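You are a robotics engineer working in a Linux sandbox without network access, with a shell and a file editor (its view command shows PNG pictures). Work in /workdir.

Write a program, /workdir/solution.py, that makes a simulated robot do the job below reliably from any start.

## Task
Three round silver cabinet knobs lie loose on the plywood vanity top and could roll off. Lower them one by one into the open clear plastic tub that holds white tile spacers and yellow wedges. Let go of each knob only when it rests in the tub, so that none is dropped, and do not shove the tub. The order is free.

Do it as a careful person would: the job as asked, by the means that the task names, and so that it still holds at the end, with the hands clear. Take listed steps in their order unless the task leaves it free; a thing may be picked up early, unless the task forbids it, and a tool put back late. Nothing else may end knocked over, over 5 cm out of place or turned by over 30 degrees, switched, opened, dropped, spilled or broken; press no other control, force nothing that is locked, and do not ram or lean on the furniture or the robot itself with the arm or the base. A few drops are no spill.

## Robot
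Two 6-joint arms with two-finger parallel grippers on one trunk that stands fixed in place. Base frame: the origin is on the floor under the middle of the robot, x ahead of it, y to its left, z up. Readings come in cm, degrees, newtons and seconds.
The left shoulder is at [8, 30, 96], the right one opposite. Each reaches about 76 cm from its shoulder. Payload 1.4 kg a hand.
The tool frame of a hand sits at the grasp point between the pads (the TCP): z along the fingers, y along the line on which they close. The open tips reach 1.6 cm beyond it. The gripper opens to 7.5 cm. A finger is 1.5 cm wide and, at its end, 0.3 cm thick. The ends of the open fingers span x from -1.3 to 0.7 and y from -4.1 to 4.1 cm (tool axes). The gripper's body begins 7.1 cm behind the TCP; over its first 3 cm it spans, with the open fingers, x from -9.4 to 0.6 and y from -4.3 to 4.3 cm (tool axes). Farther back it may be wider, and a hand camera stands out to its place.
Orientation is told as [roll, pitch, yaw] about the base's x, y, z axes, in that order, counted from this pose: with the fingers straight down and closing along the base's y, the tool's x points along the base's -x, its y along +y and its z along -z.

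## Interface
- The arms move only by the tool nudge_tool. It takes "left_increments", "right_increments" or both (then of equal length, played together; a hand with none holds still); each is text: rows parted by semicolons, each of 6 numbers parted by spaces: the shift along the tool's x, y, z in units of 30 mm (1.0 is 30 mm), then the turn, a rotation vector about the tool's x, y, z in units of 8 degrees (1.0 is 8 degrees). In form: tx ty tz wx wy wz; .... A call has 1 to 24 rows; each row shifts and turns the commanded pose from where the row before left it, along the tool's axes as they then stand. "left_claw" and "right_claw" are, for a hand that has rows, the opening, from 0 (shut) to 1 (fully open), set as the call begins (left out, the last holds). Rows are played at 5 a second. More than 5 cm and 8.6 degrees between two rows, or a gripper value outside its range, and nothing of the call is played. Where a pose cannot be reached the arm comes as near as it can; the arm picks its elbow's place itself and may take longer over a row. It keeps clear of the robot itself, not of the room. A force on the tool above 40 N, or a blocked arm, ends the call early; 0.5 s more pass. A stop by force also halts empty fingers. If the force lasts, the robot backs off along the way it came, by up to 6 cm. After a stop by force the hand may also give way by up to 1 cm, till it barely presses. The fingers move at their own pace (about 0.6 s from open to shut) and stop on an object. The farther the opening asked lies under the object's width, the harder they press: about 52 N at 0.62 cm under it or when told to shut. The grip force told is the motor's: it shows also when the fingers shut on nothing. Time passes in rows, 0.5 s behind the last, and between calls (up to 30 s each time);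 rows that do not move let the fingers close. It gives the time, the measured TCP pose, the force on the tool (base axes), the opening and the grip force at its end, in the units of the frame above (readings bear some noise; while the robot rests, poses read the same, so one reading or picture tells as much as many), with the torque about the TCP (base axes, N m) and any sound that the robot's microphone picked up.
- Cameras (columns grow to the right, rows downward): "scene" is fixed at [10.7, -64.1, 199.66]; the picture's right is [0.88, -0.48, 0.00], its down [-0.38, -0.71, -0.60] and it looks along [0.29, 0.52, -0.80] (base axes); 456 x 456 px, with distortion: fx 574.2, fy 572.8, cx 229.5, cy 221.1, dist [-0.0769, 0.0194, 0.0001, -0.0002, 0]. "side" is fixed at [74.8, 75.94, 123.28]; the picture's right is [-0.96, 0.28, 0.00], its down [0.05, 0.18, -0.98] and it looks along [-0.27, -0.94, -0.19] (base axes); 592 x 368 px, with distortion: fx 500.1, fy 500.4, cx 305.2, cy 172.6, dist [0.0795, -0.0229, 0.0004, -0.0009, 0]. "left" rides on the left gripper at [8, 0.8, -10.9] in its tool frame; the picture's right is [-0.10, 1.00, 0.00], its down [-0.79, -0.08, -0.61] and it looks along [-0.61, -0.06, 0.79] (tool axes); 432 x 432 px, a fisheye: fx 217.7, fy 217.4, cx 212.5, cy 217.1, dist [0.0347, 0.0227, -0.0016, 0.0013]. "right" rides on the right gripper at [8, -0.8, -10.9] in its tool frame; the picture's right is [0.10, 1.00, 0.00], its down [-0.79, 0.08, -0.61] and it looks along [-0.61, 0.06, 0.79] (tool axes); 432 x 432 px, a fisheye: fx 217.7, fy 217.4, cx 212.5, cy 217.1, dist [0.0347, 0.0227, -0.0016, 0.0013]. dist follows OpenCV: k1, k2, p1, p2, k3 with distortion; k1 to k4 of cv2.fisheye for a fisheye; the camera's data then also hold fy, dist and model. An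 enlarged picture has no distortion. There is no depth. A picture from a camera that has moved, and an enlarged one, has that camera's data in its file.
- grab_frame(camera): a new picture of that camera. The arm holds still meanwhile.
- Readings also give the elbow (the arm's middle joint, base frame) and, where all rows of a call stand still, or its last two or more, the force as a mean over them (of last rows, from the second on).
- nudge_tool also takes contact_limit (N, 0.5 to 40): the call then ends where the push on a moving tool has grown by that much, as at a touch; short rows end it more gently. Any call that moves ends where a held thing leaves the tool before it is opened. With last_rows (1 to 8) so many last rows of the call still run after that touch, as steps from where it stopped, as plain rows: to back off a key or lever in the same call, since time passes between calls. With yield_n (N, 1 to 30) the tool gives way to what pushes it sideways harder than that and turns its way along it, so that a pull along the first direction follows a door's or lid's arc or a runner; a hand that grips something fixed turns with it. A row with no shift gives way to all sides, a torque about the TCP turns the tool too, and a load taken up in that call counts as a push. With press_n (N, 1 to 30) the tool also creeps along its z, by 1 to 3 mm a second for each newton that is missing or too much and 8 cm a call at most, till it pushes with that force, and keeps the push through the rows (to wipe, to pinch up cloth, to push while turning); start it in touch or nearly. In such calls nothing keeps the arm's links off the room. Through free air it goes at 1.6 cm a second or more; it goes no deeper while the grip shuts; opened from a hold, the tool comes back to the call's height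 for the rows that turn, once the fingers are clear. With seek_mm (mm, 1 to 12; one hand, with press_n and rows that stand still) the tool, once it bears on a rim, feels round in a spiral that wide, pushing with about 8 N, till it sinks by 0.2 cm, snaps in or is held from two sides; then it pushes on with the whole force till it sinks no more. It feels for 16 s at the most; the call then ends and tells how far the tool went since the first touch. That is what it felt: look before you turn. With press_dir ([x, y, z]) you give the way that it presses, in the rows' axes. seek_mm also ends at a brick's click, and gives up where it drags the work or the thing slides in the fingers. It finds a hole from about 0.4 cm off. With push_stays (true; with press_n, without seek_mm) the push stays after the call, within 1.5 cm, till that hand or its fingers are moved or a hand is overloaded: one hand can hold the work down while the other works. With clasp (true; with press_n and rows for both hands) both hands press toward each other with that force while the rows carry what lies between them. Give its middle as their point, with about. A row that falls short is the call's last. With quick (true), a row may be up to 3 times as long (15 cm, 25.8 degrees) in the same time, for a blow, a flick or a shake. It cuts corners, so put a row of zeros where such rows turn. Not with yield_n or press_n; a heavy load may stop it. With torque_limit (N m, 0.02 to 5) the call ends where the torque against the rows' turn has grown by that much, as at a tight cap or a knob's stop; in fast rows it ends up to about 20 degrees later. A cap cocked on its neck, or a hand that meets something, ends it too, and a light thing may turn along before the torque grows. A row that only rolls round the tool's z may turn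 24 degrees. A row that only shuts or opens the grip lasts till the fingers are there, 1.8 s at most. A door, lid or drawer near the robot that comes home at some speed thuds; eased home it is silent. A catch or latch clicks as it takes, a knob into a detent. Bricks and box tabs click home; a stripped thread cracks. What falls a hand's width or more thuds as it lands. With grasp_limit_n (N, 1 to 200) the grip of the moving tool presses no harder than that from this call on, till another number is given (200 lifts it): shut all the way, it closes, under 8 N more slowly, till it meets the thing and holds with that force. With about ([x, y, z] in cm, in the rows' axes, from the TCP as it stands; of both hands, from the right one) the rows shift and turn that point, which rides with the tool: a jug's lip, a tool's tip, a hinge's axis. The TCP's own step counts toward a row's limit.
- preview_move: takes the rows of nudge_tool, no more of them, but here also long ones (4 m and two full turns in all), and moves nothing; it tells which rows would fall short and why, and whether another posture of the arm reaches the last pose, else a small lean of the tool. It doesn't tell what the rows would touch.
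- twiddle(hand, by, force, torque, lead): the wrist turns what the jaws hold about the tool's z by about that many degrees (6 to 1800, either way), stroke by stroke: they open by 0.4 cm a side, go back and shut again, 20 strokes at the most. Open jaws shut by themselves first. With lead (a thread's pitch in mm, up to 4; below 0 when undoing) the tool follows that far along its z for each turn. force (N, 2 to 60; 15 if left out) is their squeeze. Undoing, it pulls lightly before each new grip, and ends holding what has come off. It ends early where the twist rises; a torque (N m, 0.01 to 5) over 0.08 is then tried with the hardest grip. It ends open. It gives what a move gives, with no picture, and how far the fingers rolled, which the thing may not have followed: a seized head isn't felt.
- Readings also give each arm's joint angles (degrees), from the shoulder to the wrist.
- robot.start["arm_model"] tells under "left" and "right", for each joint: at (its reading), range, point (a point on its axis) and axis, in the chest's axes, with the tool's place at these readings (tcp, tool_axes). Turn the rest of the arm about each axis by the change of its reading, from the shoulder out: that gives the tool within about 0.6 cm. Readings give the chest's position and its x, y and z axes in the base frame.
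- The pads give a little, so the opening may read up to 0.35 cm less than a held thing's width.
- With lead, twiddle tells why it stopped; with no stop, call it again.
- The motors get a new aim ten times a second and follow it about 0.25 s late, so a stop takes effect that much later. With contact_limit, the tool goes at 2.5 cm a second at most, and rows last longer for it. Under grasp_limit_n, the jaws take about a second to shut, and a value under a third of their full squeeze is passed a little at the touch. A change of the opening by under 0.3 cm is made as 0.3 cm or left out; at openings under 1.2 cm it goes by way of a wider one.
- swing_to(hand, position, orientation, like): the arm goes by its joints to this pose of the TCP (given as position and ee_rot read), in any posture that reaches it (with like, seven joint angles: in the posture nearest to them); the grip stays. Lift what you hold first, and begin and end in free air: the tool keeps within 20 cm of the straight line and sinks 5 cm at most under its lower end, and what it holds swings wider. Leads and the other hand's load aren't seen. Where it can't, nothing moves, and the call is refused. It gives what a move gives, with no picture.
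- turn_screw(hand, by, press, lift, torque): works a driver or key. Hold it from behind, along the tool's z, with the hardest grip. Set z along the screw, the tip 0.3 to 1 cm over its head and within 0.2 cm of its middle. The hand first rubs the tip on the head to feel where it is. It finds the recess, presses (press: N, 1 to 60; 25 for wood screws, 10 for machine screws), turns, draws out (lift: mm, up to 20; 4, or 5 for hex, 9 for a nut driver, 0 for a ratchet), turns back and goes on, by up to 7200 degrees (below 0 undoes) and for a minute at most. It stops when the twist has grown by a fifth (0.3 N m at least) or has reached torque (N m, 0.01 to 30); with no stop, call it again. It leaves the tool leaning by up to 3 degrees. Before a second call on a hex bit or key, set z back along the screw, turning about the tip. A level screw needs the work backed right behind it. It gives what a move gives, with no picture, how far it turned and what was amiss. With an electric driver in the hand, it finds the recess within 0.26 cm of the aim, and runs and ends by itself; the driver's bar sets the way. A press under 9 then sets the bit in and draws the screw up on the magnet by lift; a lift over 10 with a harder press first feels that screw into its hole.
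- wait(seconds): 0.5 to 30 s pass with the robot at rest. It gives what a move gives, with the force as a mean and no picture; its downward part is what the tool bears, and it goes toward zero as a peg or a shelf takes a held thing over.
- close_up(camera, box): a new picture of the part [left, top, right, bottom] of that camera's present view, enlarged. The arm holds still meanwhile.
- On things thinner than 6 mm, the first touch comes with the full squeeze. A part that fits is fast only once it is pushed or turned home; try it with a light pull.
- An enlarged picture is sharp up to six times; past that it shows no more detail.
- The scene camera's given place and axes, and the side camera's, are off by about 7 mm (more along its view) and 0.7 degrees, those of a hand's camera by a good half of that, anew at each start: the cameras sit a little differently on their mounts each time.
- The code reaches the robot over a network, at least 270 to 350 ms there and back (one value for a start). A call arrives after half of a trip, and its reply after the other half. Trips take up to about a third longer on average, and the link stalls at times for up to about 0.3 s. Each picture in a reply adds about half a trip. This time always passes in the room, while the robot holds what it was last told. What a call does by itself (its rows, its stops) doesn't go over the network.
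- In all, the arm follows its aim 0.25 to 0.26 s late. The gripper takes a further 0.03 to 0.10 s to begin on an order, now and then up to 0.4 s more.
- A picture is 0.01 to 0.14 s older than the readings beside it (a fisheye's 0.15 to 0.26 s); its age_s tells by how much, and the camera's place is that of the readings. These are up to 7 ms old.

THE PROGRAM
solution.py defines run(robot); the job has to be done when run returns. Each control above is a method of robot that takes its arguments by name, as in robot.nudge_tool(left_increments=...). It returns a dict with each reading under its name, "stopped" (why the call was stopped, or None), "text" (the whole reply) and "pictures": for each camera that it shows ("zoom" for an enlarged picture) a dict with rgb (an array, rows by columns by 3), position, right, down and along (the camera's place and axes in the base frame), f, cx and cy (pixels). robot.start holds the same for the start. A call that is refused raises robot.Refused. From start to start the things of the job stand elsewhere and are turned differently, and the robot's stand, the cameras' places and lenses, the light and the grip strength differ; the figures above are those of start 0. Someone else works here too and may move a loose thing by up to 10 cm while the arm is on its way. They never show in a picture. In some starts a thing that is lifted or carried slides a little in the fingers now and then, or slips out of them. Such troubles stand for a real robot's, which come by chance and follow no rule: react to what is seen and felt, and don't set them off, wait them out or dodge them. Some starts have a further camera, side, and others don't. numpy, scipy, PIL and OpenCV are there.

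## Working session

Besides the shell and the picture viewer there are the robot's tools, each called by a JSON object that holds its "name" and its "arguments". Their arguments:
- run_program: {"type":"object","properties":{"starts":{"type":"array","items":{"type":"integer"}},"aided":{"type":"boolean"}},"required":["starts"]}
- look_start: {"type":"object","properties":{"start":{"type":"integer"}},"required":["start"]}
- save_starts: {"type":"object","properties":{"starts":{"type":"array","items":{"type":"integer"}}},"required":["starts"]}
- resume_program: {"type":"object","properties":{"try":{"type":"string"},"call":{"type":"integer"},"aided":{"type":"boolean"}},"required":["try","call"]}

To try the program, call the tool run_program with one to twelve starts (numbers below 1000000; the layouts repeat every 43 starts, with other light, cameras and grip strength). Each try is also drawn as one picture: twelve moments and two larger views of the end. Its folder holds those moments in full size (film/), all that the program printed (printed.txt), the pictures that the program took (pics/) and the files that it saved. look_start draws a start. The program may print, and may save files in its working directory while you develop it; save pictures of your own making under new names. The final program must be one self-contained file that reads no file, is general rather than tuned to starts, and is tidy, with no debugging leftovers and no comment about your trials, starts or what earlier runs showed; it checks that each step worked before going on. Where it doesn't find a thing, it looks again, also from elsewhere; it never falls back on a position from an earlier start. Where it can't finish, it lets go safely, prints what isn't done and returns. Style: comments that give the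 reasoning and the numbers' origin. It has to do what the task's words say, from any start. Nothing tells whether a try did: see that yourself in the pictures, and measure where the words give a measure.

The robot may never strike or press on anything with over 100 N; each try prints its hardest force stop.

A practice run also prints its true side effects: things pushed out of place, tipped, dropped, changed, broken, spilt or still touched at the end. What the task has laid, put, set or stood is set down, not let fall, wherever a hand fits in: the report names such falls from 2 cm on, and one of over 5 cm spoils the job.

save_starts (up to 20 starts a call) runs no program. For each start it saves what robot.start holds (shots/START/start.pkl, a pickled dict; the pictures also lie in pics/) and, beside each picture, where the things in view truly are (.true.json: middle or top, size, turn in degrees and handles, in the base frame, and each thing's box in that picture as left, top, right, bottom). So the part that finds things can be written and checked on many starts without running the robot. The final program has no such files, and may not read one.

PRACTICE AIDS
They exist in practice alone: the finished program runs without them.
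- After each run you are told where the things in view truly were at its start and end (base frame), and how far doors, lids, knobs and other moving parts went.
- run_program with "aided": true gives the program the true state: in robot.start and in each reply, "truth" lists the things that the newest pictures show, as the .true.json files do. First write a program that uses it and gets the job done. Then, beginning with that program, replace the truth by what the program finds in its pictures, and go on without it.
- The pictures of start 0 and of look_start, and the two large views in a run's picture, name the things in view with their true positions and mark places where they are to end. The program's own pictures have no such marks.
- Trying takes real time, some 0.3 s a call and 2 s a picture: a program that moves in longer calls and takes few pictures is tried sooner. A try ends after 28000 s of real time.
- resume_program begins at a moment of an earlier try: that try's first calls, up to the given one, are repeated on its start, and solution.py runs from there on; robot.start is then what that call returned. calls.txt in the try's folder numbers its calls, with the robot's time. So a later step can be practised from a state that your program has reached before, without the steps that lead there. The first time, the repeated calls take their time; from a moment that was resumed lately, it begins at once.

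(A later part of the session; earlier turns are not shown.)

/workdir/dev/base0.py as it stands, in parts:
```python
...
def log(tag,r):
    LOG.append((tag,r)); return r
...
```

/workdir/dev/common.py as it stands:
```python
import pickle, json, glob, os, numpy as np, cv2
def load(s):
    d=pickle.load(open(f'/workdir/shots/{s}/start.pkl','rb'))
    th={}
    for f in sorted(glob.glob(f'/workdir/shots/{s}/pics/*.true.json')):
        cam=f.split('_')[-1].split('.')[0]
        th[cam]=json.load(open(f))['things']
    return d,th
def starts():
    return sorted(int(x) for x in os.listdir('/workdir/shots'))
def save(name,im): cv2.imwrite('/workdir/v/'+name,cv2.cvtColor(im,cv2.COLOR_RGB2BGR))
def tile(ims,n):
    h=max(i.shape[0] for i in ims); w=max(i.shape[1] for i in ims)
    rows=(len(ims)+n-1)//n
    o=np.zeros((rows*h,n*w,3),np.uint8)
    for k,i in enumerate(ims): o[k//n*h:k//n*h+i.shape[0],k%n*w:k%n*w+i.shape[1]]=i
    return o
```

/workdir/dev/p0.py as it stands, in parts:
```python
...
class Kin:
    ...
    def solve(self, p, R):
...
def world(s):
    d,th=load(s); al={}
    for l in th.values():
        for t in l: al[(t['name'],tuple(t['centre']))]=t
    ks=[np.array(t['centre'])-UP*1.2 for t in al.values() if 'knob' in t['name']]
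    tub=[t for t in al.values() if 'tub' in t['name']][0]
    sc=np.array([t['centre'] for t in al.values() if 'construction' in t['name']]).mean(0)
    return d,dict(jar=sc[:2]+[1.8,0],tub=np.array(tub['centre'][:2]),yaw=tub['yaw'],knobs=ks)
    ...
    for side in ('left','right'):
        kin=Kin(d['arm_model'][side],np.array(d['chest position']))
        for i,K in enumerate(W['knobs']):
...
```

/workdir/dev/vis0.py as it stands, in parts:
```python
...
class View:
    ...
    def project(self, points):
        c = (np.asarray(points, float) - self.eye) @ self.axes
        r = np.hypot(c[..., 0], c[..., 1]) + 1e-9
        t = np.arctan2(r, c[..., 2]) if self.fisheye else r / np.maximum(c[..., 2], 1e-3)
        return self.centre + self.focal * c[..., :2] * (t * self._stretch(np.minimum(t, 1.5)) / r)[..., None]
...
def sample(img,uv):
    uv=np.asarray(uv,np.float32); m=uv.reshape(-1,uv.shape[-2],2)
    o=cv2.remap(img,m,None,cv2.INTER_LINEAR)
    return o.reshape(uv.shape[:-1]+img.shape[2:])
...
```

View /workdir/v/a.png

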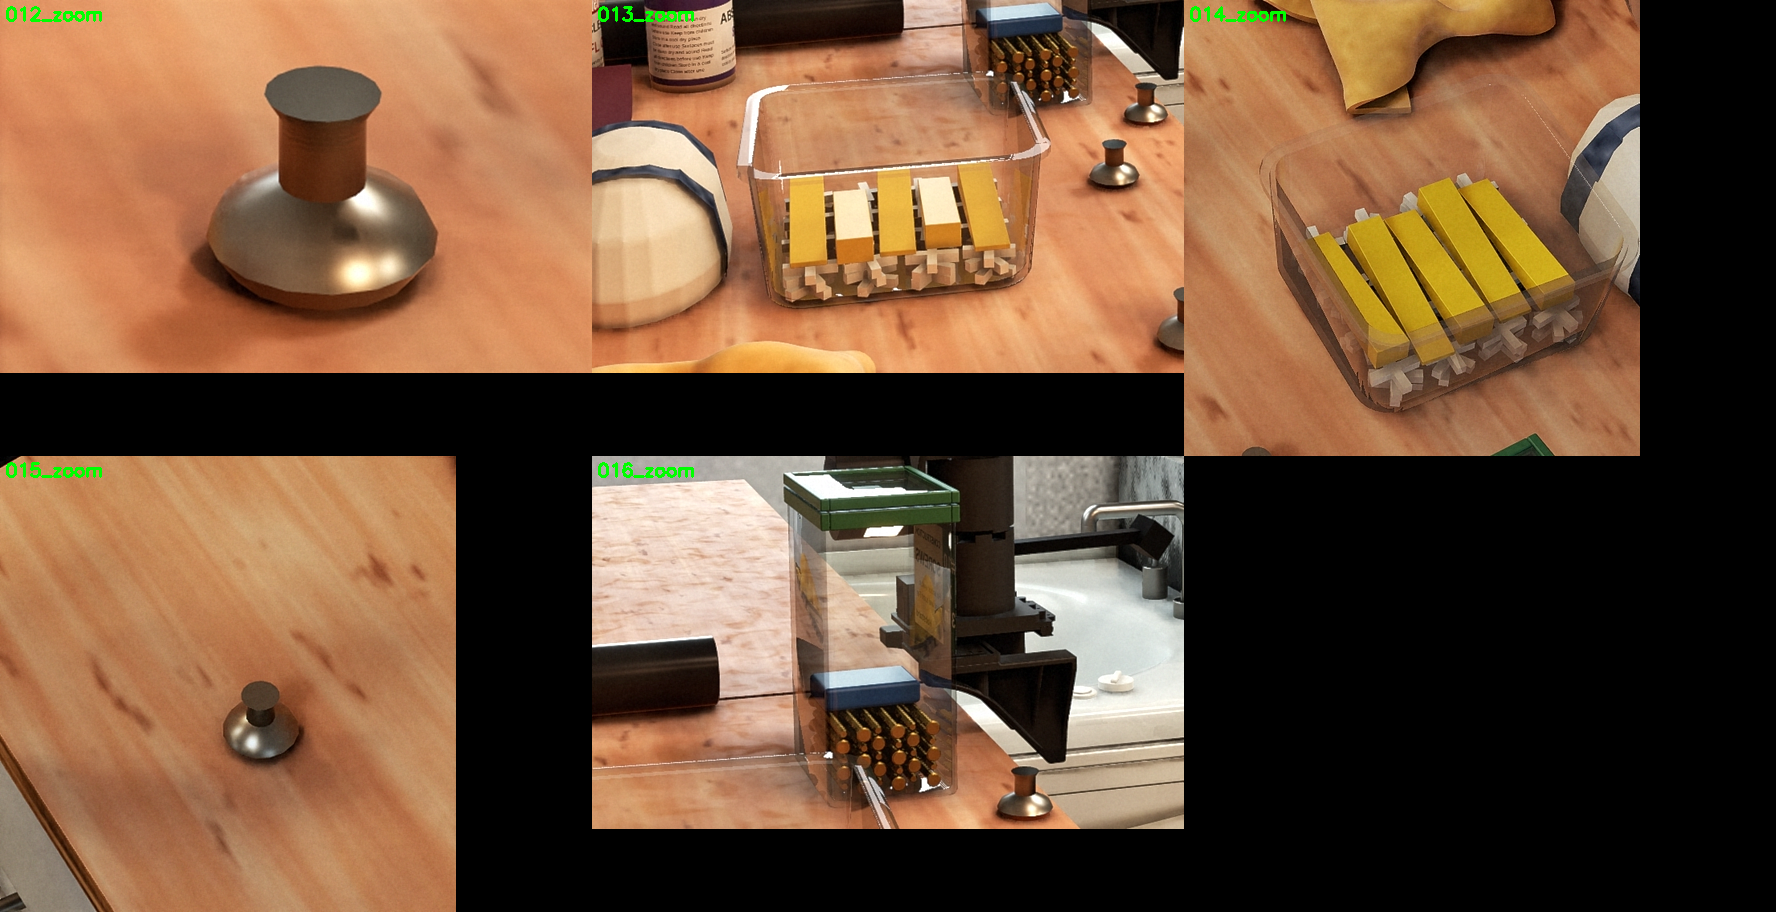

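```bash
cd /workdir/dev; cat base0.py vis0.py > lib0.py; cat > t2.py <<'E'
from common import *
from lib0 import *
from scipy.optimize import least_squares
L=pickle.load(open('/workdir/runs/002_start0/log.pkl','rb'))
Z=[r for t,r in L if 'zoom' in r.get('pictures',{})]
W={}
for run in ('002_start0','003_start0','004_start0'):
  for t,r in pickle.load(open(f'/workdir/runs/{run}/log.pkl','rb')):
    tr=r.get('truth',[])
    tub=[x for x in tr if 'tub' in x['name']]
    if tub and tub[0]['centre'][:2]==[66.5,4.9]:
        for x in tr:
            if 'wedge' in x['name']: W[tuple(x['centre'])]=x
for k in sorted(W): print(W[k])
ims=[cv2.resize(Z[i]['pictures']['zoom']['rgb'],None,fx=2.2,fy=2.2,interpolation=cv2.INTER_CUBIC) for i in (1,2)]
ims[0]=ims[0][100:750,280:1080]
save('a.png',tile(ims,2))
E
python t2.py
```

```text
{'name': 'levelling wedge', 'centre': [61.7, 5.7, 92.2], 'size': [9.0, 1.9, 1.4], 'yaw': -94.0, 'tilt': 0, 'foot_top_z': [91.5, 92.9]}
{'name': 'levelling wedge', 'centre': [64.1, 4.7, 92.2], 'size': [9.0, 1.9, 1.4], 'yaw': 84.0, 'tilt': 0, 'foot_top_z': [91.5, 92.9]}
{'name': 'levelling wedge', 'centre': [66.5, 4.9, 92.2], 'size': [9.0, 1.9, 1.4], 'yaw': -96.0, 'tilt': 0, 'foot_top_z': [91.5, 92.9]}
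{'name': 'levelling wedge', 'centre': [68.9, 5.1, 92.2], 'size': [9.0, 1.9, 1.4], 'yaw': 86.0, 'tilt': 0, 'foot_top_z': [91.5, 92.9]}
{'name': 'levelling wedge', 'centre': [71.3, 4.8, 92.2], 'size': [9.0, 1.9, 1.4], 'yaw': -93.0, 'tilt': 0, 'foot_top_z': [91.5, 92.9]}
```

View /workdir/v/a.png

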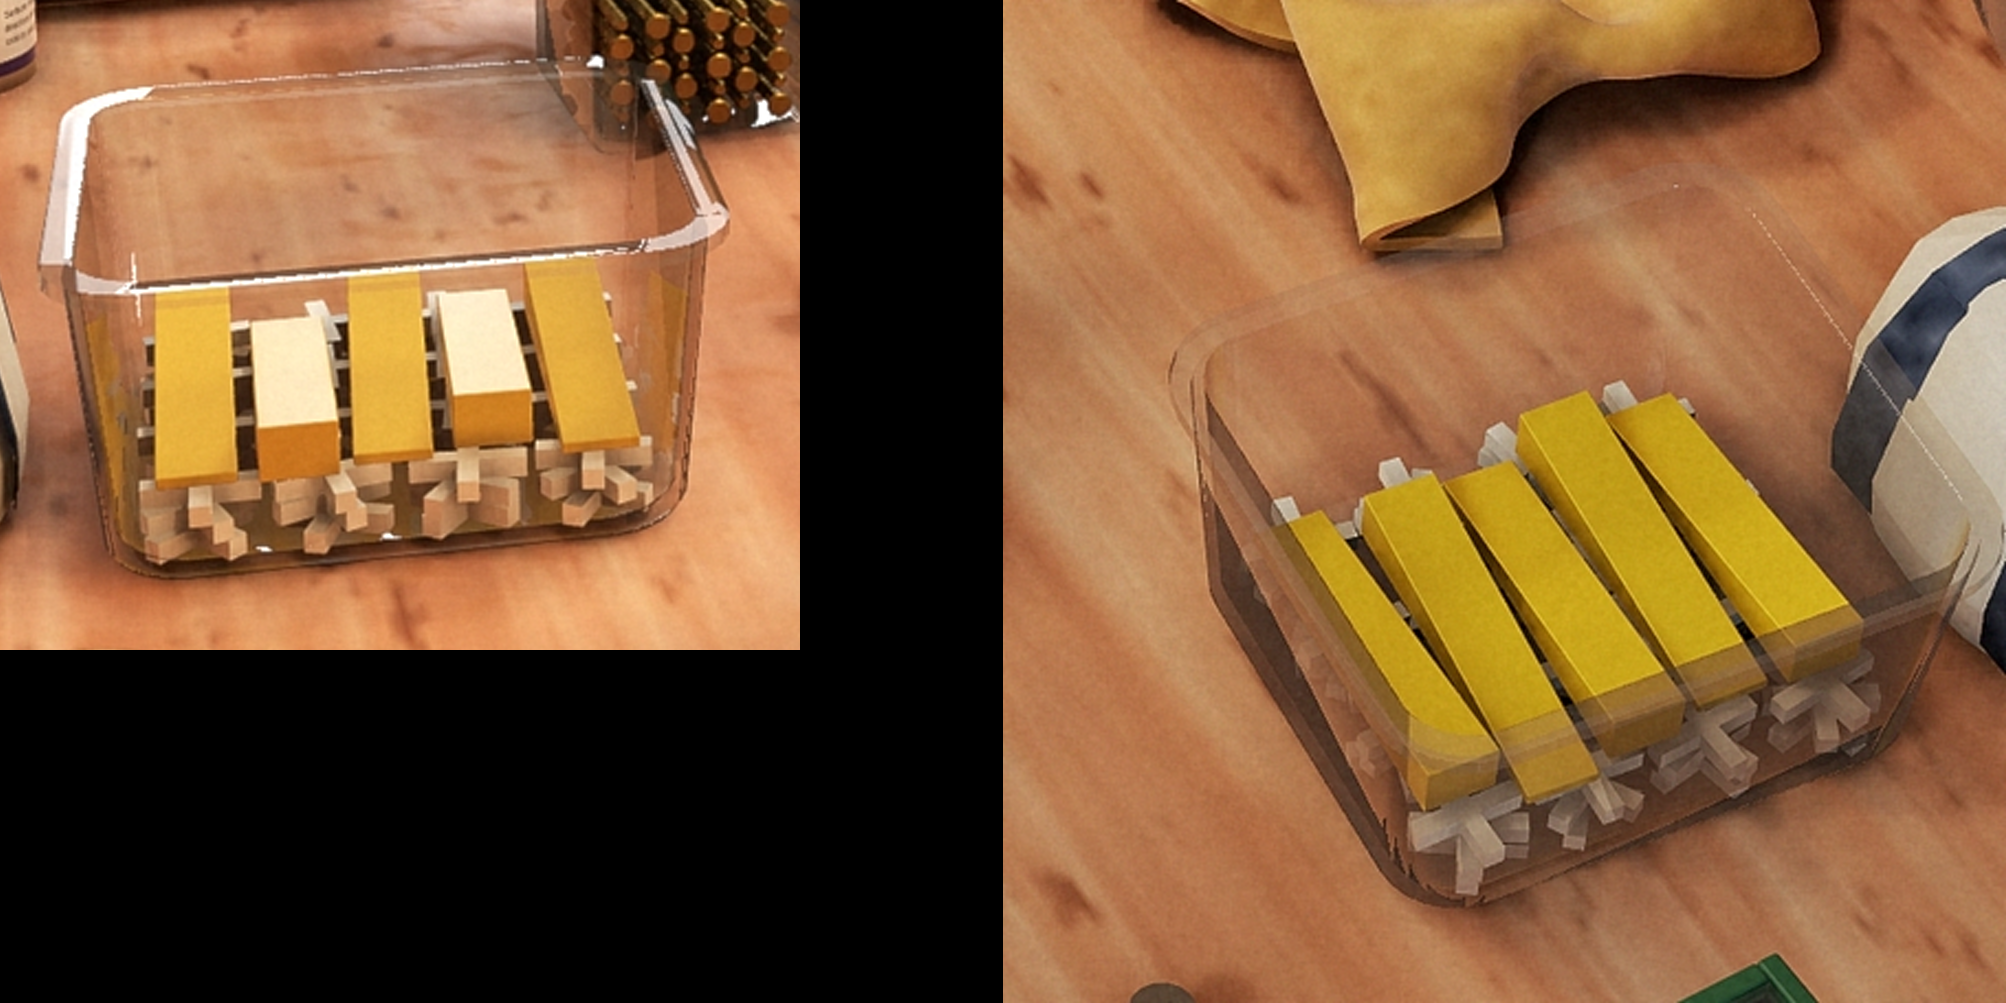

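```bash
cd /workdir/dev; cat > t3.py <<'E'
from common import *
from lib0 import *
import p0
def tints(rgb):
    l=np.log(rgb.astype(np.float32)+10); return np.dstack([l[...,0]-l[...,1],l[...,1]-l[...,2],l[...,1]])
xs=np.arange(32,78,.25); ys=np.arange(-38,46,.25)
G=np.stack(np.meshgrid(xs,ys,indexing='ij'),-1)
ims=[];ims2=[];ims3=[]
for s in starts():
    d,W=p0.world(s); v=View(d['pictures']['scene']); T=tints(v.rgb)
    def ortho(img,z): return sample(img,v.project(np.dstack([G,G[...,:1]*0+z])))
    o=ortho(T,89.6); m=(G[...,0]>46)&(G[...,0]<70)&(abs(G[...,1]-8)<26)
    wood=np.median(o[m],0); 
    t=ortho(T,92.3)-wood; mt=np.linalg.norm(G-W['tub'],axis=-1)<3.5
    yl=t[mt]; yl=yl[yl[:,1]>np.percentile(yl[:,1],40)]
    j=ortho(T,106.2)-wood; mj=np.abs(G-W['jar']).max(-1)<7; jl=j[mj]; jl=jl[jl[:,0]<np.percentile(jl[:,0],15)]
    k=ortho(T,90.4)-wood; 
    kk=np.vstack([k[np.linalg.norm(G-K[:2],axis=-1)<2.6] for K in W['knobs']]); kk=kk[kk[:,0]<np.percentile(kk[:,0],35)]
    print(s,'wood',wood,'mad',np.median(abs(o[m]-wood),0),'wedge',np.median(yl,0),'lid',np.median(jl,0),'knob',np.median(kk,0))
    f=lambda a: np.clip(a*255,0,255).astype(np.uint8)[::-1,::-1]
    ims.append(f((t[...,1]-1.5*t[...,0])/1.5)); ims2.append(f((-j[...,0]+0*j[...,1]))); ims3.append(f(-k[...,0]*2))
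for n,I in (('a',ims),('b',ims2),('c',ims3)): save(n+'.png',tile([np.dstack([i]*3) for i in I],5))
E
python t3.py
```

```text
0 wood [0.3 0.4 4.9] mad [0.1 0.  0.2] wedge [-0.1  1.2  0.2] lid [-0.6  0.1 -0.6] knob [-0.  -0.1 -0.2]
1 wood [0.3 0.4 5. ] mad [0.1 0.  0.1] wedge [-0.2  1.1  0.3] lid [-0.5 -0.  -0.6] knob [-0.1 -0.1 -0.1]
2 wood [0.5 0.4 4.7] mad [0.1 0.1 0.2] wedge [-0.1  1.3  0.1] lid [-0.7  0.  -0.5] knob [-0.2 -0.2 -0.2]
3 wood [0.3 0.4 5.1] mad [0.  0.  0.1] wedge [-0.1  1.1  0.1] lid [-0.5  0.  -0.6] knob [-0.1 -0.1  0. ]
4 wood [0.4 0.4 4.9] mad [0.1 0.  0.2] wedge [-0.1  1.1  0.2] lid [-0.6 -0.  -0.6] knob [-0.1 -0.1 -0. ]
5 wood [0.5 0.4 4.8] mad [0.1 0.  0.1] wedge [-0.1  1.2  0.2] lid [-0.6 -0.  -0.4] knob [-0.3 -0.2 -0.5]
6 wood [0.3 0.4 4.9] mad [0.1 0.  0.1] wedge [-0.1  0.7  0.2] lid [-0.4 -0.1 -0.7] knob [-0.1 -0.1 -0.6]
7 wood [0.3 0.4 5. ] mad [0.1 0.  0.1] wedge [-0.1  1.   0.2] lid [-0.5  0.  -0.6] knob [-0.2 -0.1 -0.2]
8 wood [0.4 0.4 4.8] mad [0.1 0.1 0.1] wedge [-0.1  1.   0.2] lid [-0.7 -0.  -0.6] knob [-0.  -0.1  0.1]
9 wood [0.3 0.4 4.9] mad [0.1 0.  0.1] wedge [-0.1  1.2  0.1] lid [-0.7  0.1 -0.6] knob [-0.1 -0.1 -0.1]
10 wood [0.5 0.4 4.8] mad [0.1 0.1 0.2] wedge [-0.1  0.7  0.1] lid [-0.6  0.  -0.7] knob [-0.1 -0.1 -0.3]
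11 wood [0.3 0.4 5.1] mad [0.1 0.1 0.2] wedge [-0.1  1.1  0.2] lid [-0.6  0.1 -0.5] knob [-0.1 -0.1  0.1]
12 wood [0.3 0.3 4.9] mad [0.1 0.1 0.1] wedge [-0.1  1.   0.2] lid [-0.6  0.  -0.7] knob [-0.2 -0.2 -0.3]
13 wood [0.3 0.4 5. ] mad [0.1 0.  0.1] wedge [-0.1  1.   0.2] lid [-0.6  0.  -0.7] knob [-0.2 -0.2 -0.5]
14 wood [0.4 0.4 5.1] mad [0.1 0.  0.1] wedge [-0.1  1.1  0. ] lid [-0.6  0.  -0.6] knob [-0.1 -0.1 -0.1]
15 wood [0.3 0.3 4.9] mad [0.1 0.  0.1] wedge [-0.1  1.2  0.3] lid [-0.6  0.  -0.5] knob [-0.1 -0.1 -0.1]
16 wood [0.4 0.4 4.8] mad [0.1 0.  0.1] wedge [-0.1  1.2  0.2] lid [-0.7  0.  -0.4] knob [-0.2 -0.1 -0.3]
17 wood [0.3 0.4 5. ] mad [0.1 0.  0.1] wedge [-0.1  1.2  0.1] lid [-0.6  0.1 -0.7] knob [-0.  -0.1 -0.1]
18 wood [0.3 0.3 5.2] mad [0.1 0.  0.1] wedge [-0.1  1.2  0.2] lid [-0.5  0.1 -0.6] knob [-0.  -0.1  0. ]
19 wood [0.4 0.4 4.9] mad [0.1 0.  0.1] wedge [-0.1  1.2  0.2] lid [-0.7  0.1 -0.6] knob [-0.3 -0.3  0.4]
```

View /workdir/v/a.png

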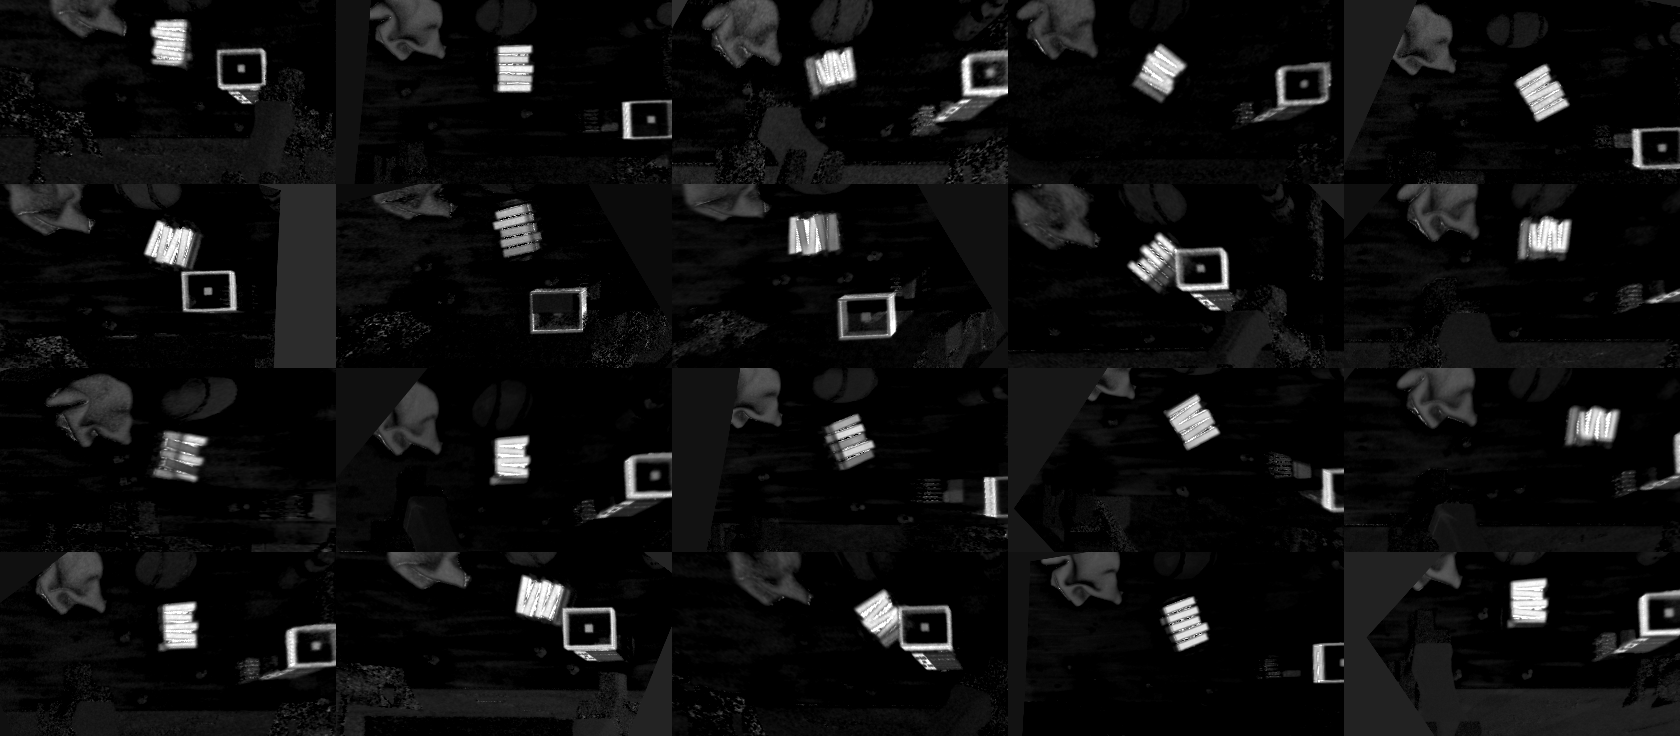

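View /workdir/v/c.png

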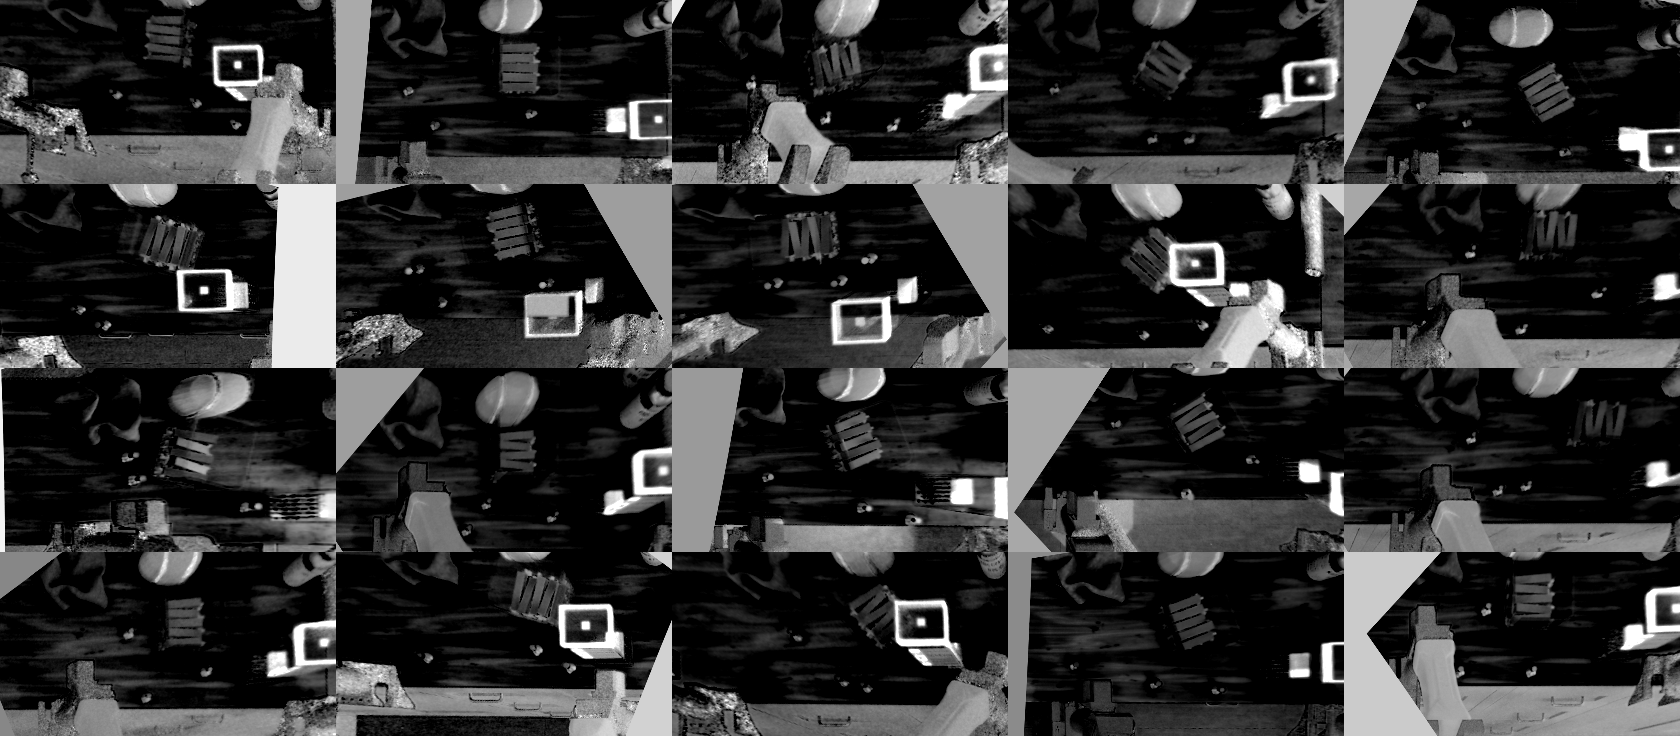

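```bash
mkdir -p /workdir/src; cd /workdir/src; cat > a_head.py <<'E'
"""Lower three loose cabinet knobs, one by one, into the tub of tile spacers and wedges.

The scene camera says roughly where the knobs, the tub and the tall screw box are. A planner picks
the arm, the grip and the spot in the tub that leave the most room. The hand's own camera then
guides the fingers, because it sits on the hand and so shares the arm's errors. A knob is let go
only after the arm has stalled on it inside the tub.

Units: cm and degrees, in the robot's base frame.
"""

import math

import cv2
import numpy as np
from scipy.ndimage import maximum_filter, median_filter
from scipy.sparse.csgraph import dijkstra
from scipy.spatial.transform import Rotation

UP = np.array([0.0, 0.0, 1.0])
DOWN = np.diag([-1.0, 1.0, -1.0])  # the tool's axes at ee_rot = 0

KNOB_COUNT = 3
TOP = 89.6  # height of the vanity; the hand camera corrects the arm's idea of it at every knob
WORK_AREA = ((30.0, 80.0), (-45.0, 55.0))  # x and y of the part of the top that the arms can reach

# The things' measured shapes. A knob is a turned part: (radius, height) from its face to its stem.
KNOB_PROFILE = np.array([(1.35, 0), (1.58, 0.4), (1.38, 0.8), (0.595, 1.2), (0.595, 2.2), (0.79, 2.5)])
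KNOB_MIDDLE = np.array([0.0, 0.0, 0.9])
KNOB_LYING = 110.6  # its axis' angle from upright when it lies on its head's rim and its stem's end
TUB_HALF = np.array([6.75, 7.5])  # over the lip; x runs along the wedges
TUB_HEIGHT = 7.8
TUB_LIP = 0.55  # width of the lip, wall included
TUB_DRAFT = 0.05  # the walls lean out by so much per cm
TUB_CORNER = 2.0  # radius
SPACER_TOP = 1.9  # the wedges lie on the spacers, this high over the vanity
WEDGE_HALF = np.array([4.5, 0.95])
WEDGE_ENDS = (0.25, 1.4)  # thickness at the thin and at the thick end
WEDGES = ((-0.45, -4.82, 0), (0.37, -2.4, 178), (0.0, 0.0, -2), (-0.37, 2.4, 180), (-0.25, 4.8, 1))  # x, y, turn
BOX_HALF = np.array([5.2, 4.3])  # the screw box's green lid
BOX_HEIGHT = 16.8


# ---------------------------------------------------------------------------------------- geometry


def unit(v):
    return v / np.linalg.norm(v, axis=-1, keepdims=True)


def dot(a, b):
    return np.sum(a * b, axis=-1)


def turned(order, *angles):
    """Rotation matrices for turns about the named moving axes; the angles may be arrays."""
    angles = np.stack(np.broadcast_arrays(*angles), axis=-1)
    return Rotation.from_euler(order, angles, degrees=True).as_matrix()


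def spun(rotation_vector):
    return Rotation.from_rotvec(rotation_vector).as_matrix()


def bearing(v):
    return math.degrees(math.atan2(v[1], v[0]))


def combinations(*values):
    """Every combination of the values, as one flat array for each argument."""
    return [a.ravel() for a in np.meshgrid(*values, indexing="ij")]


def rounded_rectangle(xy, half, radius):
    """Signed distance from a rectangle with round corners; negative inside."""
    d = np.abs(xy) - (half - radius)
    x, y = d[..., 0], d[..., 1]
    return np.hypot(np.maximum(x, 0), np.maximum(y, 0)) + np.minimum(np.maximum(x, y), 0) - radius


class Pose:
    """A place and the axes there, as columns; or a whole array of them."""

    def __init__(self, at, axes):
        self.at, self.axes = np.asarray(at, float), np.asarray(axes, float)

    @staticmethod
    def standing(x, y, turn=0.0):
        return Pose([x, y, TOP], turned("Z", turn))

    @staticmethod
    def stack(poses):
        return Pose([p.at for p in poses], [p.axes for p in poses])

    def __len__(self):
        return len(self.at)

    def __getitem__(self, index):
        return Pose(self.at[index], self.axes[index])

    def __matmul__(self, other):
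        return Pose(self.at + (self.axes @ other.at[..., None])[..., 0], self.axes @ other.axes)

    def inverse(self):
        return Pose(-self.at @ self.axes, self.axes.T)

    def moved(self, shift):
        return Pose(self.at + shift, self.axes)

    def turned_about(self, pivot, rotation):
        return Pose(pivot + rotation @ (self.at - pivot), rotation @ self.axes)

    def place(self, points):
        """Own coordinates to outer ones."""
        if np.ndim(points) == 1:
            return self.at + self.axes @ points
        return self.at[..., None, :] + points @ np.swapaxes(self.axes, -1, -2)

    def local(self, points):
        """Outer coordinates to own ones."""
        return (points - self.at) @ self.axes

    def line_to(self, other, step, turn_step):
        """Evenly spaced poses from this one to the other, both included."""
        turn = Rotation.from_matrix(other.axes @ self.axes.T).as_rotvec()
        count = max(np.linalg.norm(other.at - self.at) / step, math.degrees(np.linalg.norm(turn)) / turn_step)
        share = np.linspace(0, 1, max(1, math.ceil(count)) + 1)[:, None]
        return Pose(self.at + share * (other.at - self.at), spun(share * turn) @ self.axes)
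E
cat > b_vision.py <<'E'


# ---------------------------------------------------------------------------------------- pictures


class View:
    """A camera at a pose, with the picture that it took there."""

    def __init__(self, picture, pose=None):
        self.picture = picture
        self.rgb = np.asarray(picture["rgb"], np.float32)
        self.size = np.array(self.rgb.shape[1::-1])
        axes = np.transpose([picture[name] for name in ("right", "down", "along")])
        self.pose = pose or Pose(picture["position"], Rotation.from_matrix(axes).as_matrix())
        self.focal = np.array([picture["f"], picture.get("fy", picture["f"])])
        self.centre = np.array([picture["cx"], picture["cy"]])
        self.fisheye = picture.get("model") == "fisheye"
        # Only the radial terms count: the tangential ones move no pixel by a tenth of its width.
        dist = picture.get("dist")
        self.dist = [0] * 4 if dist is None else list(dist[:4]) if self.fisheye else [dist[0], dist[1], dist[4], 0]

    def stretch(self, radius):
        return np.polyval(self.dist[::-1] + [1], np.minimum(radius, 1.5) ** 2)

    def project(self, points):
        c = self.pose.local(points)
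        aside = np.hypot(c[..., 0], c[..., 1]) + 1e-9
        radius = np.arctan2(aside, c[..., 2]) if self.fisheye else aside / np.maximum(c[..., 2], 1e-3)
        return self.centre + self.focal * c[..., :2] * (radius * self.stretch(radius) / aside)[..., None]

    def rays(self, pixels):
        d = (pixels - self.centre) / self.focal
        seen = radius = np.linalg.norm(d, axis=-1) + 1e-9
        for _ in range(8):
            radius = seen / self.stretch(radius)
        angle = radius if self.fisheye else np.arctan(radius)
        ray = np.concatenate([d * (np.sin(angle) / seen)[..., None], np.cos(angle)[..., None]], axis=-1)
        return ray @ self.pose.axes.T

    def shows(self, pixels):
        inside = np.all((pixels > 2) & (pixels < self.size - 3), axis=-1)
        if self.fisheye:  # its corners are black
            inside &= np.linalg.norm(pixels - self.centre, axis=-1) < 1.12 * self.focal[0]
        return inside

    def scale(self, point):
        """Pixels per cm at that point."""
        across = 0.5 * unit(np.cross(point - self.pose.at, self.pose.axes[:, 1]))
        return float(np.linalg.norm(self.project(point + across) - self.project(point - across)))

    def tints(self):
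        """Redness, warmth and light. As logarithms of ratios the first two ignore shade and exposure."""
        r, g, b = np.moveaxis(np.log(cv2.GaussianBlur(self.rgb, (0, 0), 0.6) + 10), -1, 0)
        return r - g, g - b, g

    def yellow(self):
        # Before scaling: wood -0.15, white 0, the cloth 0.4, wedges 1.1 and about 0.5 where they shine.
        redness, warmth, _ = self.tints()
        return np.clip((warmth - 1.5 * redness - 0.1) / 0.9, 0, 1) * np.clip((redness + 0.1) / 0.1, 0, 1)

    def green(self):
        # The lid has a redness of -0.1 to -0.35 and a warmth of 0.4; blue things have less warmth.
        redness, warmth, _ = self.tints()
        return np.clip(np.minimum(0.02 - redness, warmth - 0.05) / 0.15, 0, 1)

    def from_above(self, image, level):
        """The image laid out on a level over the work area, and which of its cells are in view."""
        pixels = self.project(np.dstack([GRID, np.full(GRID.shape[:2], level)]))
        seen = self.shows(pixels)
        return sample(image, np.where(seen[..., None], pixels, -5)), seen


CELL = 0.25
GRID = np.stack(np.meshgrid(*[np.arange(low, high, CELL) for low, high in WORK_AREA], indexing="ij"), axis=-1)


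def sample(image, pixels):
    maps = pixels.astype(np.float32).reshape(-1, pixels.shape[-2], 2)
    return cv2.remap(image, maps, None, cv2.INTER_LINEAR).reshape(pixels.shape[:-1] + image.shape[2:])


def contrast(plan, stencil, turn=0.0):
    """For each cell: the plan's mean over a stencil's inside, less its mean over the surround."""
    span = np.arange(-9, 9.01, CELL)
    xy = np.stack(np.meshgrid(span, span, indexing="ij"), axis=-1) @ turned("Z", turn)[:2, :2]
    inside, around = stencil(xy)
    kernel = inside / inside.sum() - around / around.sum()
    return cv2.filter2D(plan, -1, kernel, borderType=cv2.BORDER_CONSTANT)


def best_match(plan, stencil):
    """Where, and turned how, a stencil that is alike after half a turn fits best; and how well."""
    turns = np.arange(0, 180, 5)
    scores = np.array([contrast(plan, stencil, turn) for turn in turns])
    k, i, j = np.unravel_index(scores.argmax(), scores.shape)
    return Pose.standing(*GRID[i, j], turns[k]), scores.max()


class Edges:
    """How sharply an image changes across a given direction, softly limited to 0..1.

    With one channel the image has to fall in that direction; with more, any change counts."""

    def __init__(self, image, blur, weak):
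        image = cv2.GaussianBlur(np.atleast_3d(image), (0, 0), blur)
        self.slopes = [np.atleast_3d(cv2.Sobel(image, -1, *order, scale=blur / 8)) for order in ((1, 0), (0, 1))]
        self.weak = weak

    def across(self, pixels, normals):
        """The change across the direction, and the change along the edge."""
        gx, gy = (sample(slope, pixels) for slope in self.slopes)
        nx, ny = normals[..., :1].astype(np.float32), normals[..., 1:].astype(np.float32)
        across, along = gx * nx + gy * ny, gx * ny - gy * nx
        if across.shape[-1] == 1:
            return np.maximum(-across[..., 0], 0), np.abs(along[..., 0])
        return np.linalg.norm(across, axis=-1), np.linalg.norm(along, axis=-1)


class Shape:
    """A rigid thing that is found by laying its outline on a picture's edges."""

    middle = np.zeros(3)
    weak = 1.0  # an edge of this slope counts half

    def __init__(self, view):
        self.view = view
        self.image = self.feature()

    def feature(self):
        """The image in which the thing has edges."""
        raise NotImplementedError

    def outline(self, eye):
        """Edge points seen from that eye and their tangents, in own coordinates."""
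        raise NotImplementedError

    def drawn(self, pose):
        """The outline's points in the room and in the picture, and its normals in the picture."""
        points, tangents = self.outline(pose.local(self.view.pose.at))
        pixels = self.view.project(pose.place(points))
        along = unit(self.view.project(pose.place(points + 0.02 * tangents)) - pixels)
        return pose.place(points), pixels, np.c_[-along[:, 1], along[:, 0]]

    def search(self, poses, reach, ranges=(1.0,)):
        """The best of the poses after sliding each across the view by up to reach, at several ranges."""
        eye = self.view.pose.at
        scale = self.view.scale(poses[0].place(self.middle))
        edges = Edges(self.image, max(1.0, 0.06 * scale), self.weak)
        steps = np.arange(-reach * scale, reach * scale, max(1.0, 0.07 * scale))
        shifts = np.stack(combinations(steps, steps), axis=-1)
        best_score, best = -1.0, None
        for pose in poses:
            for share in ranges:
                middle = eye + share * (pose.place(self.middle) - eye)
                trial = pose.moved(middle - pose.place(self.middle))
                _, pixels, normals = self.drawn(trial)
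                across, along = edges.across(pixels + shifts[:, None], normals)
                scores = np.mean(np.maximum(across - along, 0) / (across + self.weak), axis=1)
                if scores.max() > best_score:
                    ray = self.view.rays(self.view.project(middle) + shifts[scores.argmax()])
                    best_score, best = scores.max(), trial.moved(eye + ray * np.linalg.norm(middle - eye) - middle)
        return best, best_score

    def fit(self, pose, reaches, shift, tilt, turn):
        """Refine the pose on edges that lie within ever shorter reach of the outline.

        shift, tilt and turn say how far the given pose may be off. Also gives the share of the
        outline that ends on an edge."""
        scale = self.view.scale(pose.place(self.middle))
        # Neighbouring points share their errors, so each counts as if it were 0.15 cm off.
        prior = np.diag((0.15 * scale / np.r_[[shift] * 3, np.radians([tilt, tilt, turn])]) ** 2)
        total = np.zeros(6)
        for reach in reaches:
            span = max(1.5, reach * scale)
            edges = Edges(self.image, max(0.8, 0.025 * scale, 0.15 * span), self.weak)
            points, pixels, normals = self.drawn(pose)
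            steps = np.linspace(-span, span, 25)
            slope, _ = edges.across(pixels[:, None] + steps[:, None] * normals[:, None], normals[:, None])
            peak = np.argmax(slope * np.exp(-((steps / span) ** 2)), axis=1)
            crest = (np.abs(steps - steps[peak, None]) <= max(1.0, span / 11)) * slope**4 + 1e-15
            offsets = crest @ steps / crest.sum(axis=1)
            strength = slope[np.arange(len(peak)), peak]
            strength = strength / (strength + self.weak) * self.view.shows(pixels)

            middle = pose.place(self.middle)
            motions = list(np.eye(3)) + [np.cross(axis, points - middle) for axis in pose.axes.T]
            jacobian = np.transpose([dot(self.view.project(points + m / 1e3) - pixels, normals) * 1e3 for m in motions])
            step = np.zeros(6)
            for tolerance in (0.5, 0.5, 0.25, 0.25, 0.25):
                weights = strength / (1 + ((offsets - jacobian @ step) / max(0.5, tolerance * span)) ** 2)
                weighted = jacobian.T * weights
                step = np.linalg.solve(weighted @ jacobian + prior, weighted @ offsets - prior @ total)
            total += step
            pose = pose.turned_about(middle, spun(pose.axes @ step[3:])).moved(step[:3])
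        on_edge = np.abs(offsets - jacobian @ step) < max(0.8, 0.5 * span)
        return pose, float(np.mean(strength * on_edge))


class KnobShape(Shape):
    middle = KNOB_MIDDLE
    weak = 2.0

    def feature(self):
        # The metal mirrors its surroundings, so neither the colour nor the sign of an edge is known.
        return cv2.cvtColor(self.view.rgb / 255, cv2.COLOR_RGB2Lab) * np.float32([1, 1.5, 1.5])

    def outline(self, eye):
        sight = unit(eye - self.middle)
        profile = np.vstack([(0, 0), KNOB_PROFILE, (0, KNOB_PROFILE[-1, 1])])
        facets = np.diff(profile, axis=0)
        facing = math.atan2(sight[1], sight[0])
        points, tangents = [], []
        for k, (radius, height) in enumerate(KNOB_PROFILE):
            angle = facing + 0.05 + np.linspace(-np.pi, np.pi, int(20 * radius) + 8, endpoint=False)
            out = np.c_[np.cos(angle), np.sin(angle), 0 * angle]
            below, above = (dz * out @ sight - dr * sight[2] > 0 for dr, dz in facets[k : k + 2])
            # Rings 2 and 4 are soft bends, which show only as part of the silhouette.
            shown = below ^ above if k in (2, 4) else below | above
            points.append(radius * out[shown] + height * UP)
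            tangents.append(np.cross(UP, out[shown]))
        for start, (dr, dz) in zip(KNOB_PROFILE[1:-1], facets[2:-1]):
            cosine = dr * sight[2] / (dz * math.hypot(*sight[:2]) + 1e-9)
            if abs(cosine) < 0.95:
                count = int(math.hypot(dr, dz) / 0.18)
                radius, height = (start + np.outer((np.arange(count) + 0.5) / count, (dr, dz))).T
                for angle in facing + np.array([1, -1]) * math.acos(cosine):
                    out = np.array([math.cos(angle), math.sin(angle), 0])
                    points.append(np.outer(radius, out) + np.outer(height, UP))
                    tangents.append(np.tile(unit(dr * out + dz * UP), (count, 1)))
        points, tangents = np.vstack(points), np.vstack(tangents)
        ray = points[:, None] + np.arange(0.1, 3.5, 0.1)[:, None] * sight
        solid = np.interp(ray[..., 2], KNOB_PROFILE[:, 1], KNOB_PROFILE[:, 0], left=0, right=0)
        clear = np.all(np.hypot(ray[..., 0], ray[..., 1]) > solid - 0.02, axis=1)
        return points[clear], tangents[clear]


class FingerShape(Shape):
    """The last 2 cm of the wide open fingers, in the tool's frame."""

    middle = np.array([0.0, 0.0, 1.0])
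    weak = 0.15

    def feature(self):
        return -np.log(self.view.rgb.max(axis=2) + 12)

    def outline(self, eye):
        lines = [((-0.42, 0.0, 1.6), (-1.8, 0.0, 0.05), 10), ((0.86, 0.57, -0.4), (0.7, 0.3, 1.6), 10),
                 ((0.7, 0.23, 1.6), (0.7, 0.12, 1.6), 6)]
        points, tangents = [], []
        for side in (1, -1):
            for start, end, count in lines:
                start, end = ((np.array(p) + [0, WIDEST / 2, 0]) * [1, side, 1] for p in (start, end))
                points.append(start + np.outer((np.arange(count) + 0.5) / count, end - start))
                tangents.append(np.tile(-side * unit(end - start), (count, 1)))
        return np.vstack(points), np.vstack(tangents)


def wedge_poses():
    return [Pose([x, y, SPACER_TOP], turned("Z", turn)) for x, y, turn in WEDGES]


def wedge_thickness(x):
    return np.interp(x, [-WEDGE_HALF[0], WEDGE_HALF[0]], WEDGE_ENDS)


def fill_height(points):
    """The height of the tub's contents under the points, all in the tub's frame."""
    height = np.full(points.shape[:-1], SPACER_TOP)
    for wedge in wedge_poses():
        local = wedge.local(points)
        height += np.all(np.abs(local[..., :2]) < WEDGE_HALF, axis=-1) * wedge_thickness(local[..., 0])
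    return height


class TubShape(Shape):
    """The clear tub hardly shows, so it is found by the silhouette of the yellow wedges in it."""

    middle = np.array([0.0, 0.0, SPACER_TOP + 0.7])
    weak = 0.06

    def feature(self):
        return self.view.yellow()

    @staticmethod
    def stencil(xy):
        block = rounded_rectangle(xy, np.array([4.5, 5.75]), 0)
        stripes = np.abs((xy[..., 1] + 1.2) % 2.4 - 1.2) < WEDGE_HALF[1]
        return (block < 0) & stripes, ((block > 0.4) & (block < 2.2)) | ((block < 0) & ~stripes)

    @staticmethod
    def covered(eye, points):
        """Whether the rays from the eye through the points meet a wedge."""
        slope = (WEDGE_ENDS[1] - WEDGE_ENDS[0]) / (2 * WEDGE_HALF[0])
        faces = np.array([(1, 0, 0), (-1, 0, 0), (0, 1, 0), (0, -1, 0), (0, 0, -1), (-slope, 0, 1)])
        levels = np.r_[np.repeat(WEDGE_HALF, 2), 0, np.mean(WEDGE_ENDS)]
        hit = np.zeros(len(points), bool)
        for wedge in wedge_poses():
            closing = (points - eye) @ wedge.axes @ faces.T + 1e-12
            crossing = (levels - faces @ wedge.local(eye)) / closing
            hit |= np.where(closing < 0, crossing, 0).max(axis=1) < np.where(closing > 0, crossing, np.inf).min(axis=1)
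        return hit

    def outline(self, eye):
        top = np.array([(-1, -1), (1, -1), (1, 1), (-1, 1)]) * WEDGE_HALF
        corners = np.r_[np.c_[top, np.zeros(4)], np.c_[top, wedge_thickness(top[:, 0])]]
        pairs = [pair for k in range(4) for pair in ((k, (k + 1) % 4), (4 + k, 4 + (k + 1) % 4), (k, 4 + k))]
        points, tangents = [], []
        for wedge in wedge_poses():
            for start, end in wedge.place(corners)[np.array(pairs)]:
                # The short ends alone fix the place along the wedges, so they get more points per cm.
                count = min(14, int(np.linalg.norm(end - start) / 0.3))
                points.append(start + np.outer((np.arange(count) + 0.5) / max(count, 1), end - start))
                tangents.append(np.tile(unit(end - start), (count, 1)))
        points, tangents = np.vstack(points), np.vstack(tangents)
        aside = unit(np.cross(points - eye, tangents))
        left, right = (self.covered(eye, points + s * 0.03 * aside) for s in (1, -1))
        # Gaps under 0.2 cm wide blur away.
        outward = np.where(right, 1, -1)[:, None]
        keep = (left ^ right) & ~self.covered(eye, points + 0.2 * outward * aside)
        return points[keep], (outward * tangents)[keep]


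def rough_tub(view):
    plan, _ = view.from_above(view.yellow(), TOP + TubShape.middle[2])
    return best_match(plan, TubShape.stencil)


def find_box(view):
    """The screw box, by the green frame of its lid."""

    def stencil(xy):
        d = rounded_rectangle(xy, BOX_HALF, 0)
        return (d < 0) & (d > -0.9), ((d > 1) & (d < 2.5)) | ((d < -1.8) & (d > -3))

    plan, _ = view.from_above(view.green(), TOP + BOX_HEIGHT - 0.5)
    return best_match(plan, stencil)


def knob_candidates(view):
    """Places where a knob-sized blob differs from the wood around it, likeliest first."""

    def stencil(xy):
        r = np.linalg.norm(xy, axis=-1)
        return r < 1.4, (r > 2.6) & (r < 3.6)

    plan, seen = view.from_above(np.dstack(view.tints()), TOP + KNOB_MIDDLE[2])
    # A median over 9 cm knows nothing of a knob. Its metal is 0.15 less tinted than wood, or darker.
    ground = cv2.resize(median_filter(plan[::4, ::4], (9, 9, 1)), plan.shape[1::-1])
    odd = np.clip(np.linalg.norm(np.maximum(ground - plan, 0) / np.float32([0.2, 0.2, 0.8]), axis=-1), 0, 1)
    wood = (ground[..., 0] > 0.15) & (ground[..., 1] < 0.7) & (ground[..., 2] > 4.0)
    score = contrast(odd, stencil) * wood * seen
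    peaks = (score == maximum_filter(score, int(3 / CELL))) & (score > 0.2)
    return [(Pose.standing(x, y), s) for s, (x, y) in sorted(zip(score[peaks], GRID[peaks].tolist()), reverse=True)]
E
cd ../dev; cat > lib.py <<'E'
import glob
WIDEST=7.5
for _f in ('a_head','b_vision'): exec(compile(open(f'/workdir/src/{_f}.py').read(),_f,'exec'))
from common import *
np.set_printoptions(precision=2,suppress=True,linewidth=200)
def overlay(shape,pose,half=None,size=500,extra=None):
    v=shape.view; P,uv,n=shape.drawn(pose); c=(uv.min(0)+uv.max(0))/2; h=(uv.max(0)-uv.min(0)).max()*0.7 if half is None else half*v.scale(pose.at); k=size/2/h
    M=np.array([[k,0,size/2-k*c[0]],[0,k,size/2-k*c[1]]]); im=cv2.warpAffine(v.rgb.astype(np.uint8),M,(size,size),flags=cv2.INTER_CUBIC)
    for u,m in zip((uv-c)*k+size/2,n):
        cv2.circle(im,tuple(int(round(x)) for x in u),2,(0,255,0),-1); cv2.line(im,tuple(int(round(x)) for x in u),tuple(int(round(x)) for x in u+5*m),(0,0,255),1)
    if extra is not None:
        for u in (v.project(extra)-c)*k+size/2: cv2.circle(im,tuple(int(round(x)) for x in u),1,(255,0,255),-1)
    return im
def rim(pose,inset=0,z=7.8):
    h=TUB_HALF-inset; r=TUB_CORNER-inset; P=[]
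    for k,(sx,sy) in enumerate(((1,1),(-1,1),(-1,-1),(1,-1))):
        for a in np.linspace(k*90,k*90+90,6): P.append([(h[0]-r)*sx+r*math.cos(math.radians(a)),(h[1]-r)*sy+r*math.sin(math.radians(a)),z])
    P=np.array(P); Q=np.roll(P,-1,0); out=[]
    for a,b in zip(P,Q): out+=list(np.linspace(a,b,max(2,int(np.linalg.norm(a-b)/0.5))))
    return pose.place(np.array(out))
E
cat > t4.py <<'E'
from lib import *
import p0,time
np.set_printoptions(precision=2,suppress=True,linewidth=200)
for s in starts():
    d,W=p0.world(s); v=View(d['pictures']['scene']); t0=time.time()
    tub,sc=rough_tub(v); box,sb=find_box(v); C=knob_candidates(v)
    e=tub.at[:2]-W['tub']; dy=(bearing(tub.axes[:,0])-W['yaw']+90)%180-90
    hits=[(i,round(float(c[1]),2)) for i,c in enumerate(C) if min(np.linalg.norm(c[0].at[:2]-k[:2]-e) for k in W['knobs'])<1.5]
    fp=[round(float(c[1]),2) for i,c in enumerate(C) if i not in [h[0] for h in hits]][:4]
    print(s,'tub',e,'%.0f sc %.2f'%(dy,sc),'box',box.at[:2]-W['jar']-e,'%.0f sc %.2f'%(bearing(box.axes[:,0]),sb),hits,len(C),fp,'%.1f'%(time.time()-t0))
E
python t4.py
```

```text
Traceback (most recent call last):
  File "/workdir/dev/t4.py", line 6, in <module>
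    tub,sc=rough_tub(v); box,sb=find_box(v); C=knob_candidates(v)
           ~~~~~~~~~^^^
  File "b_vision", line 325, in rough_tub
  File "b_vision", line 94, in best_match
  File "b_vision", line 86, in contrast
  File "b_vision", line 286, in stencil
  File "a_head", line 75, in rounded_rectangle
ValueError: operands could not be broadcast together with shapes (73,73,3) (2,) 
```

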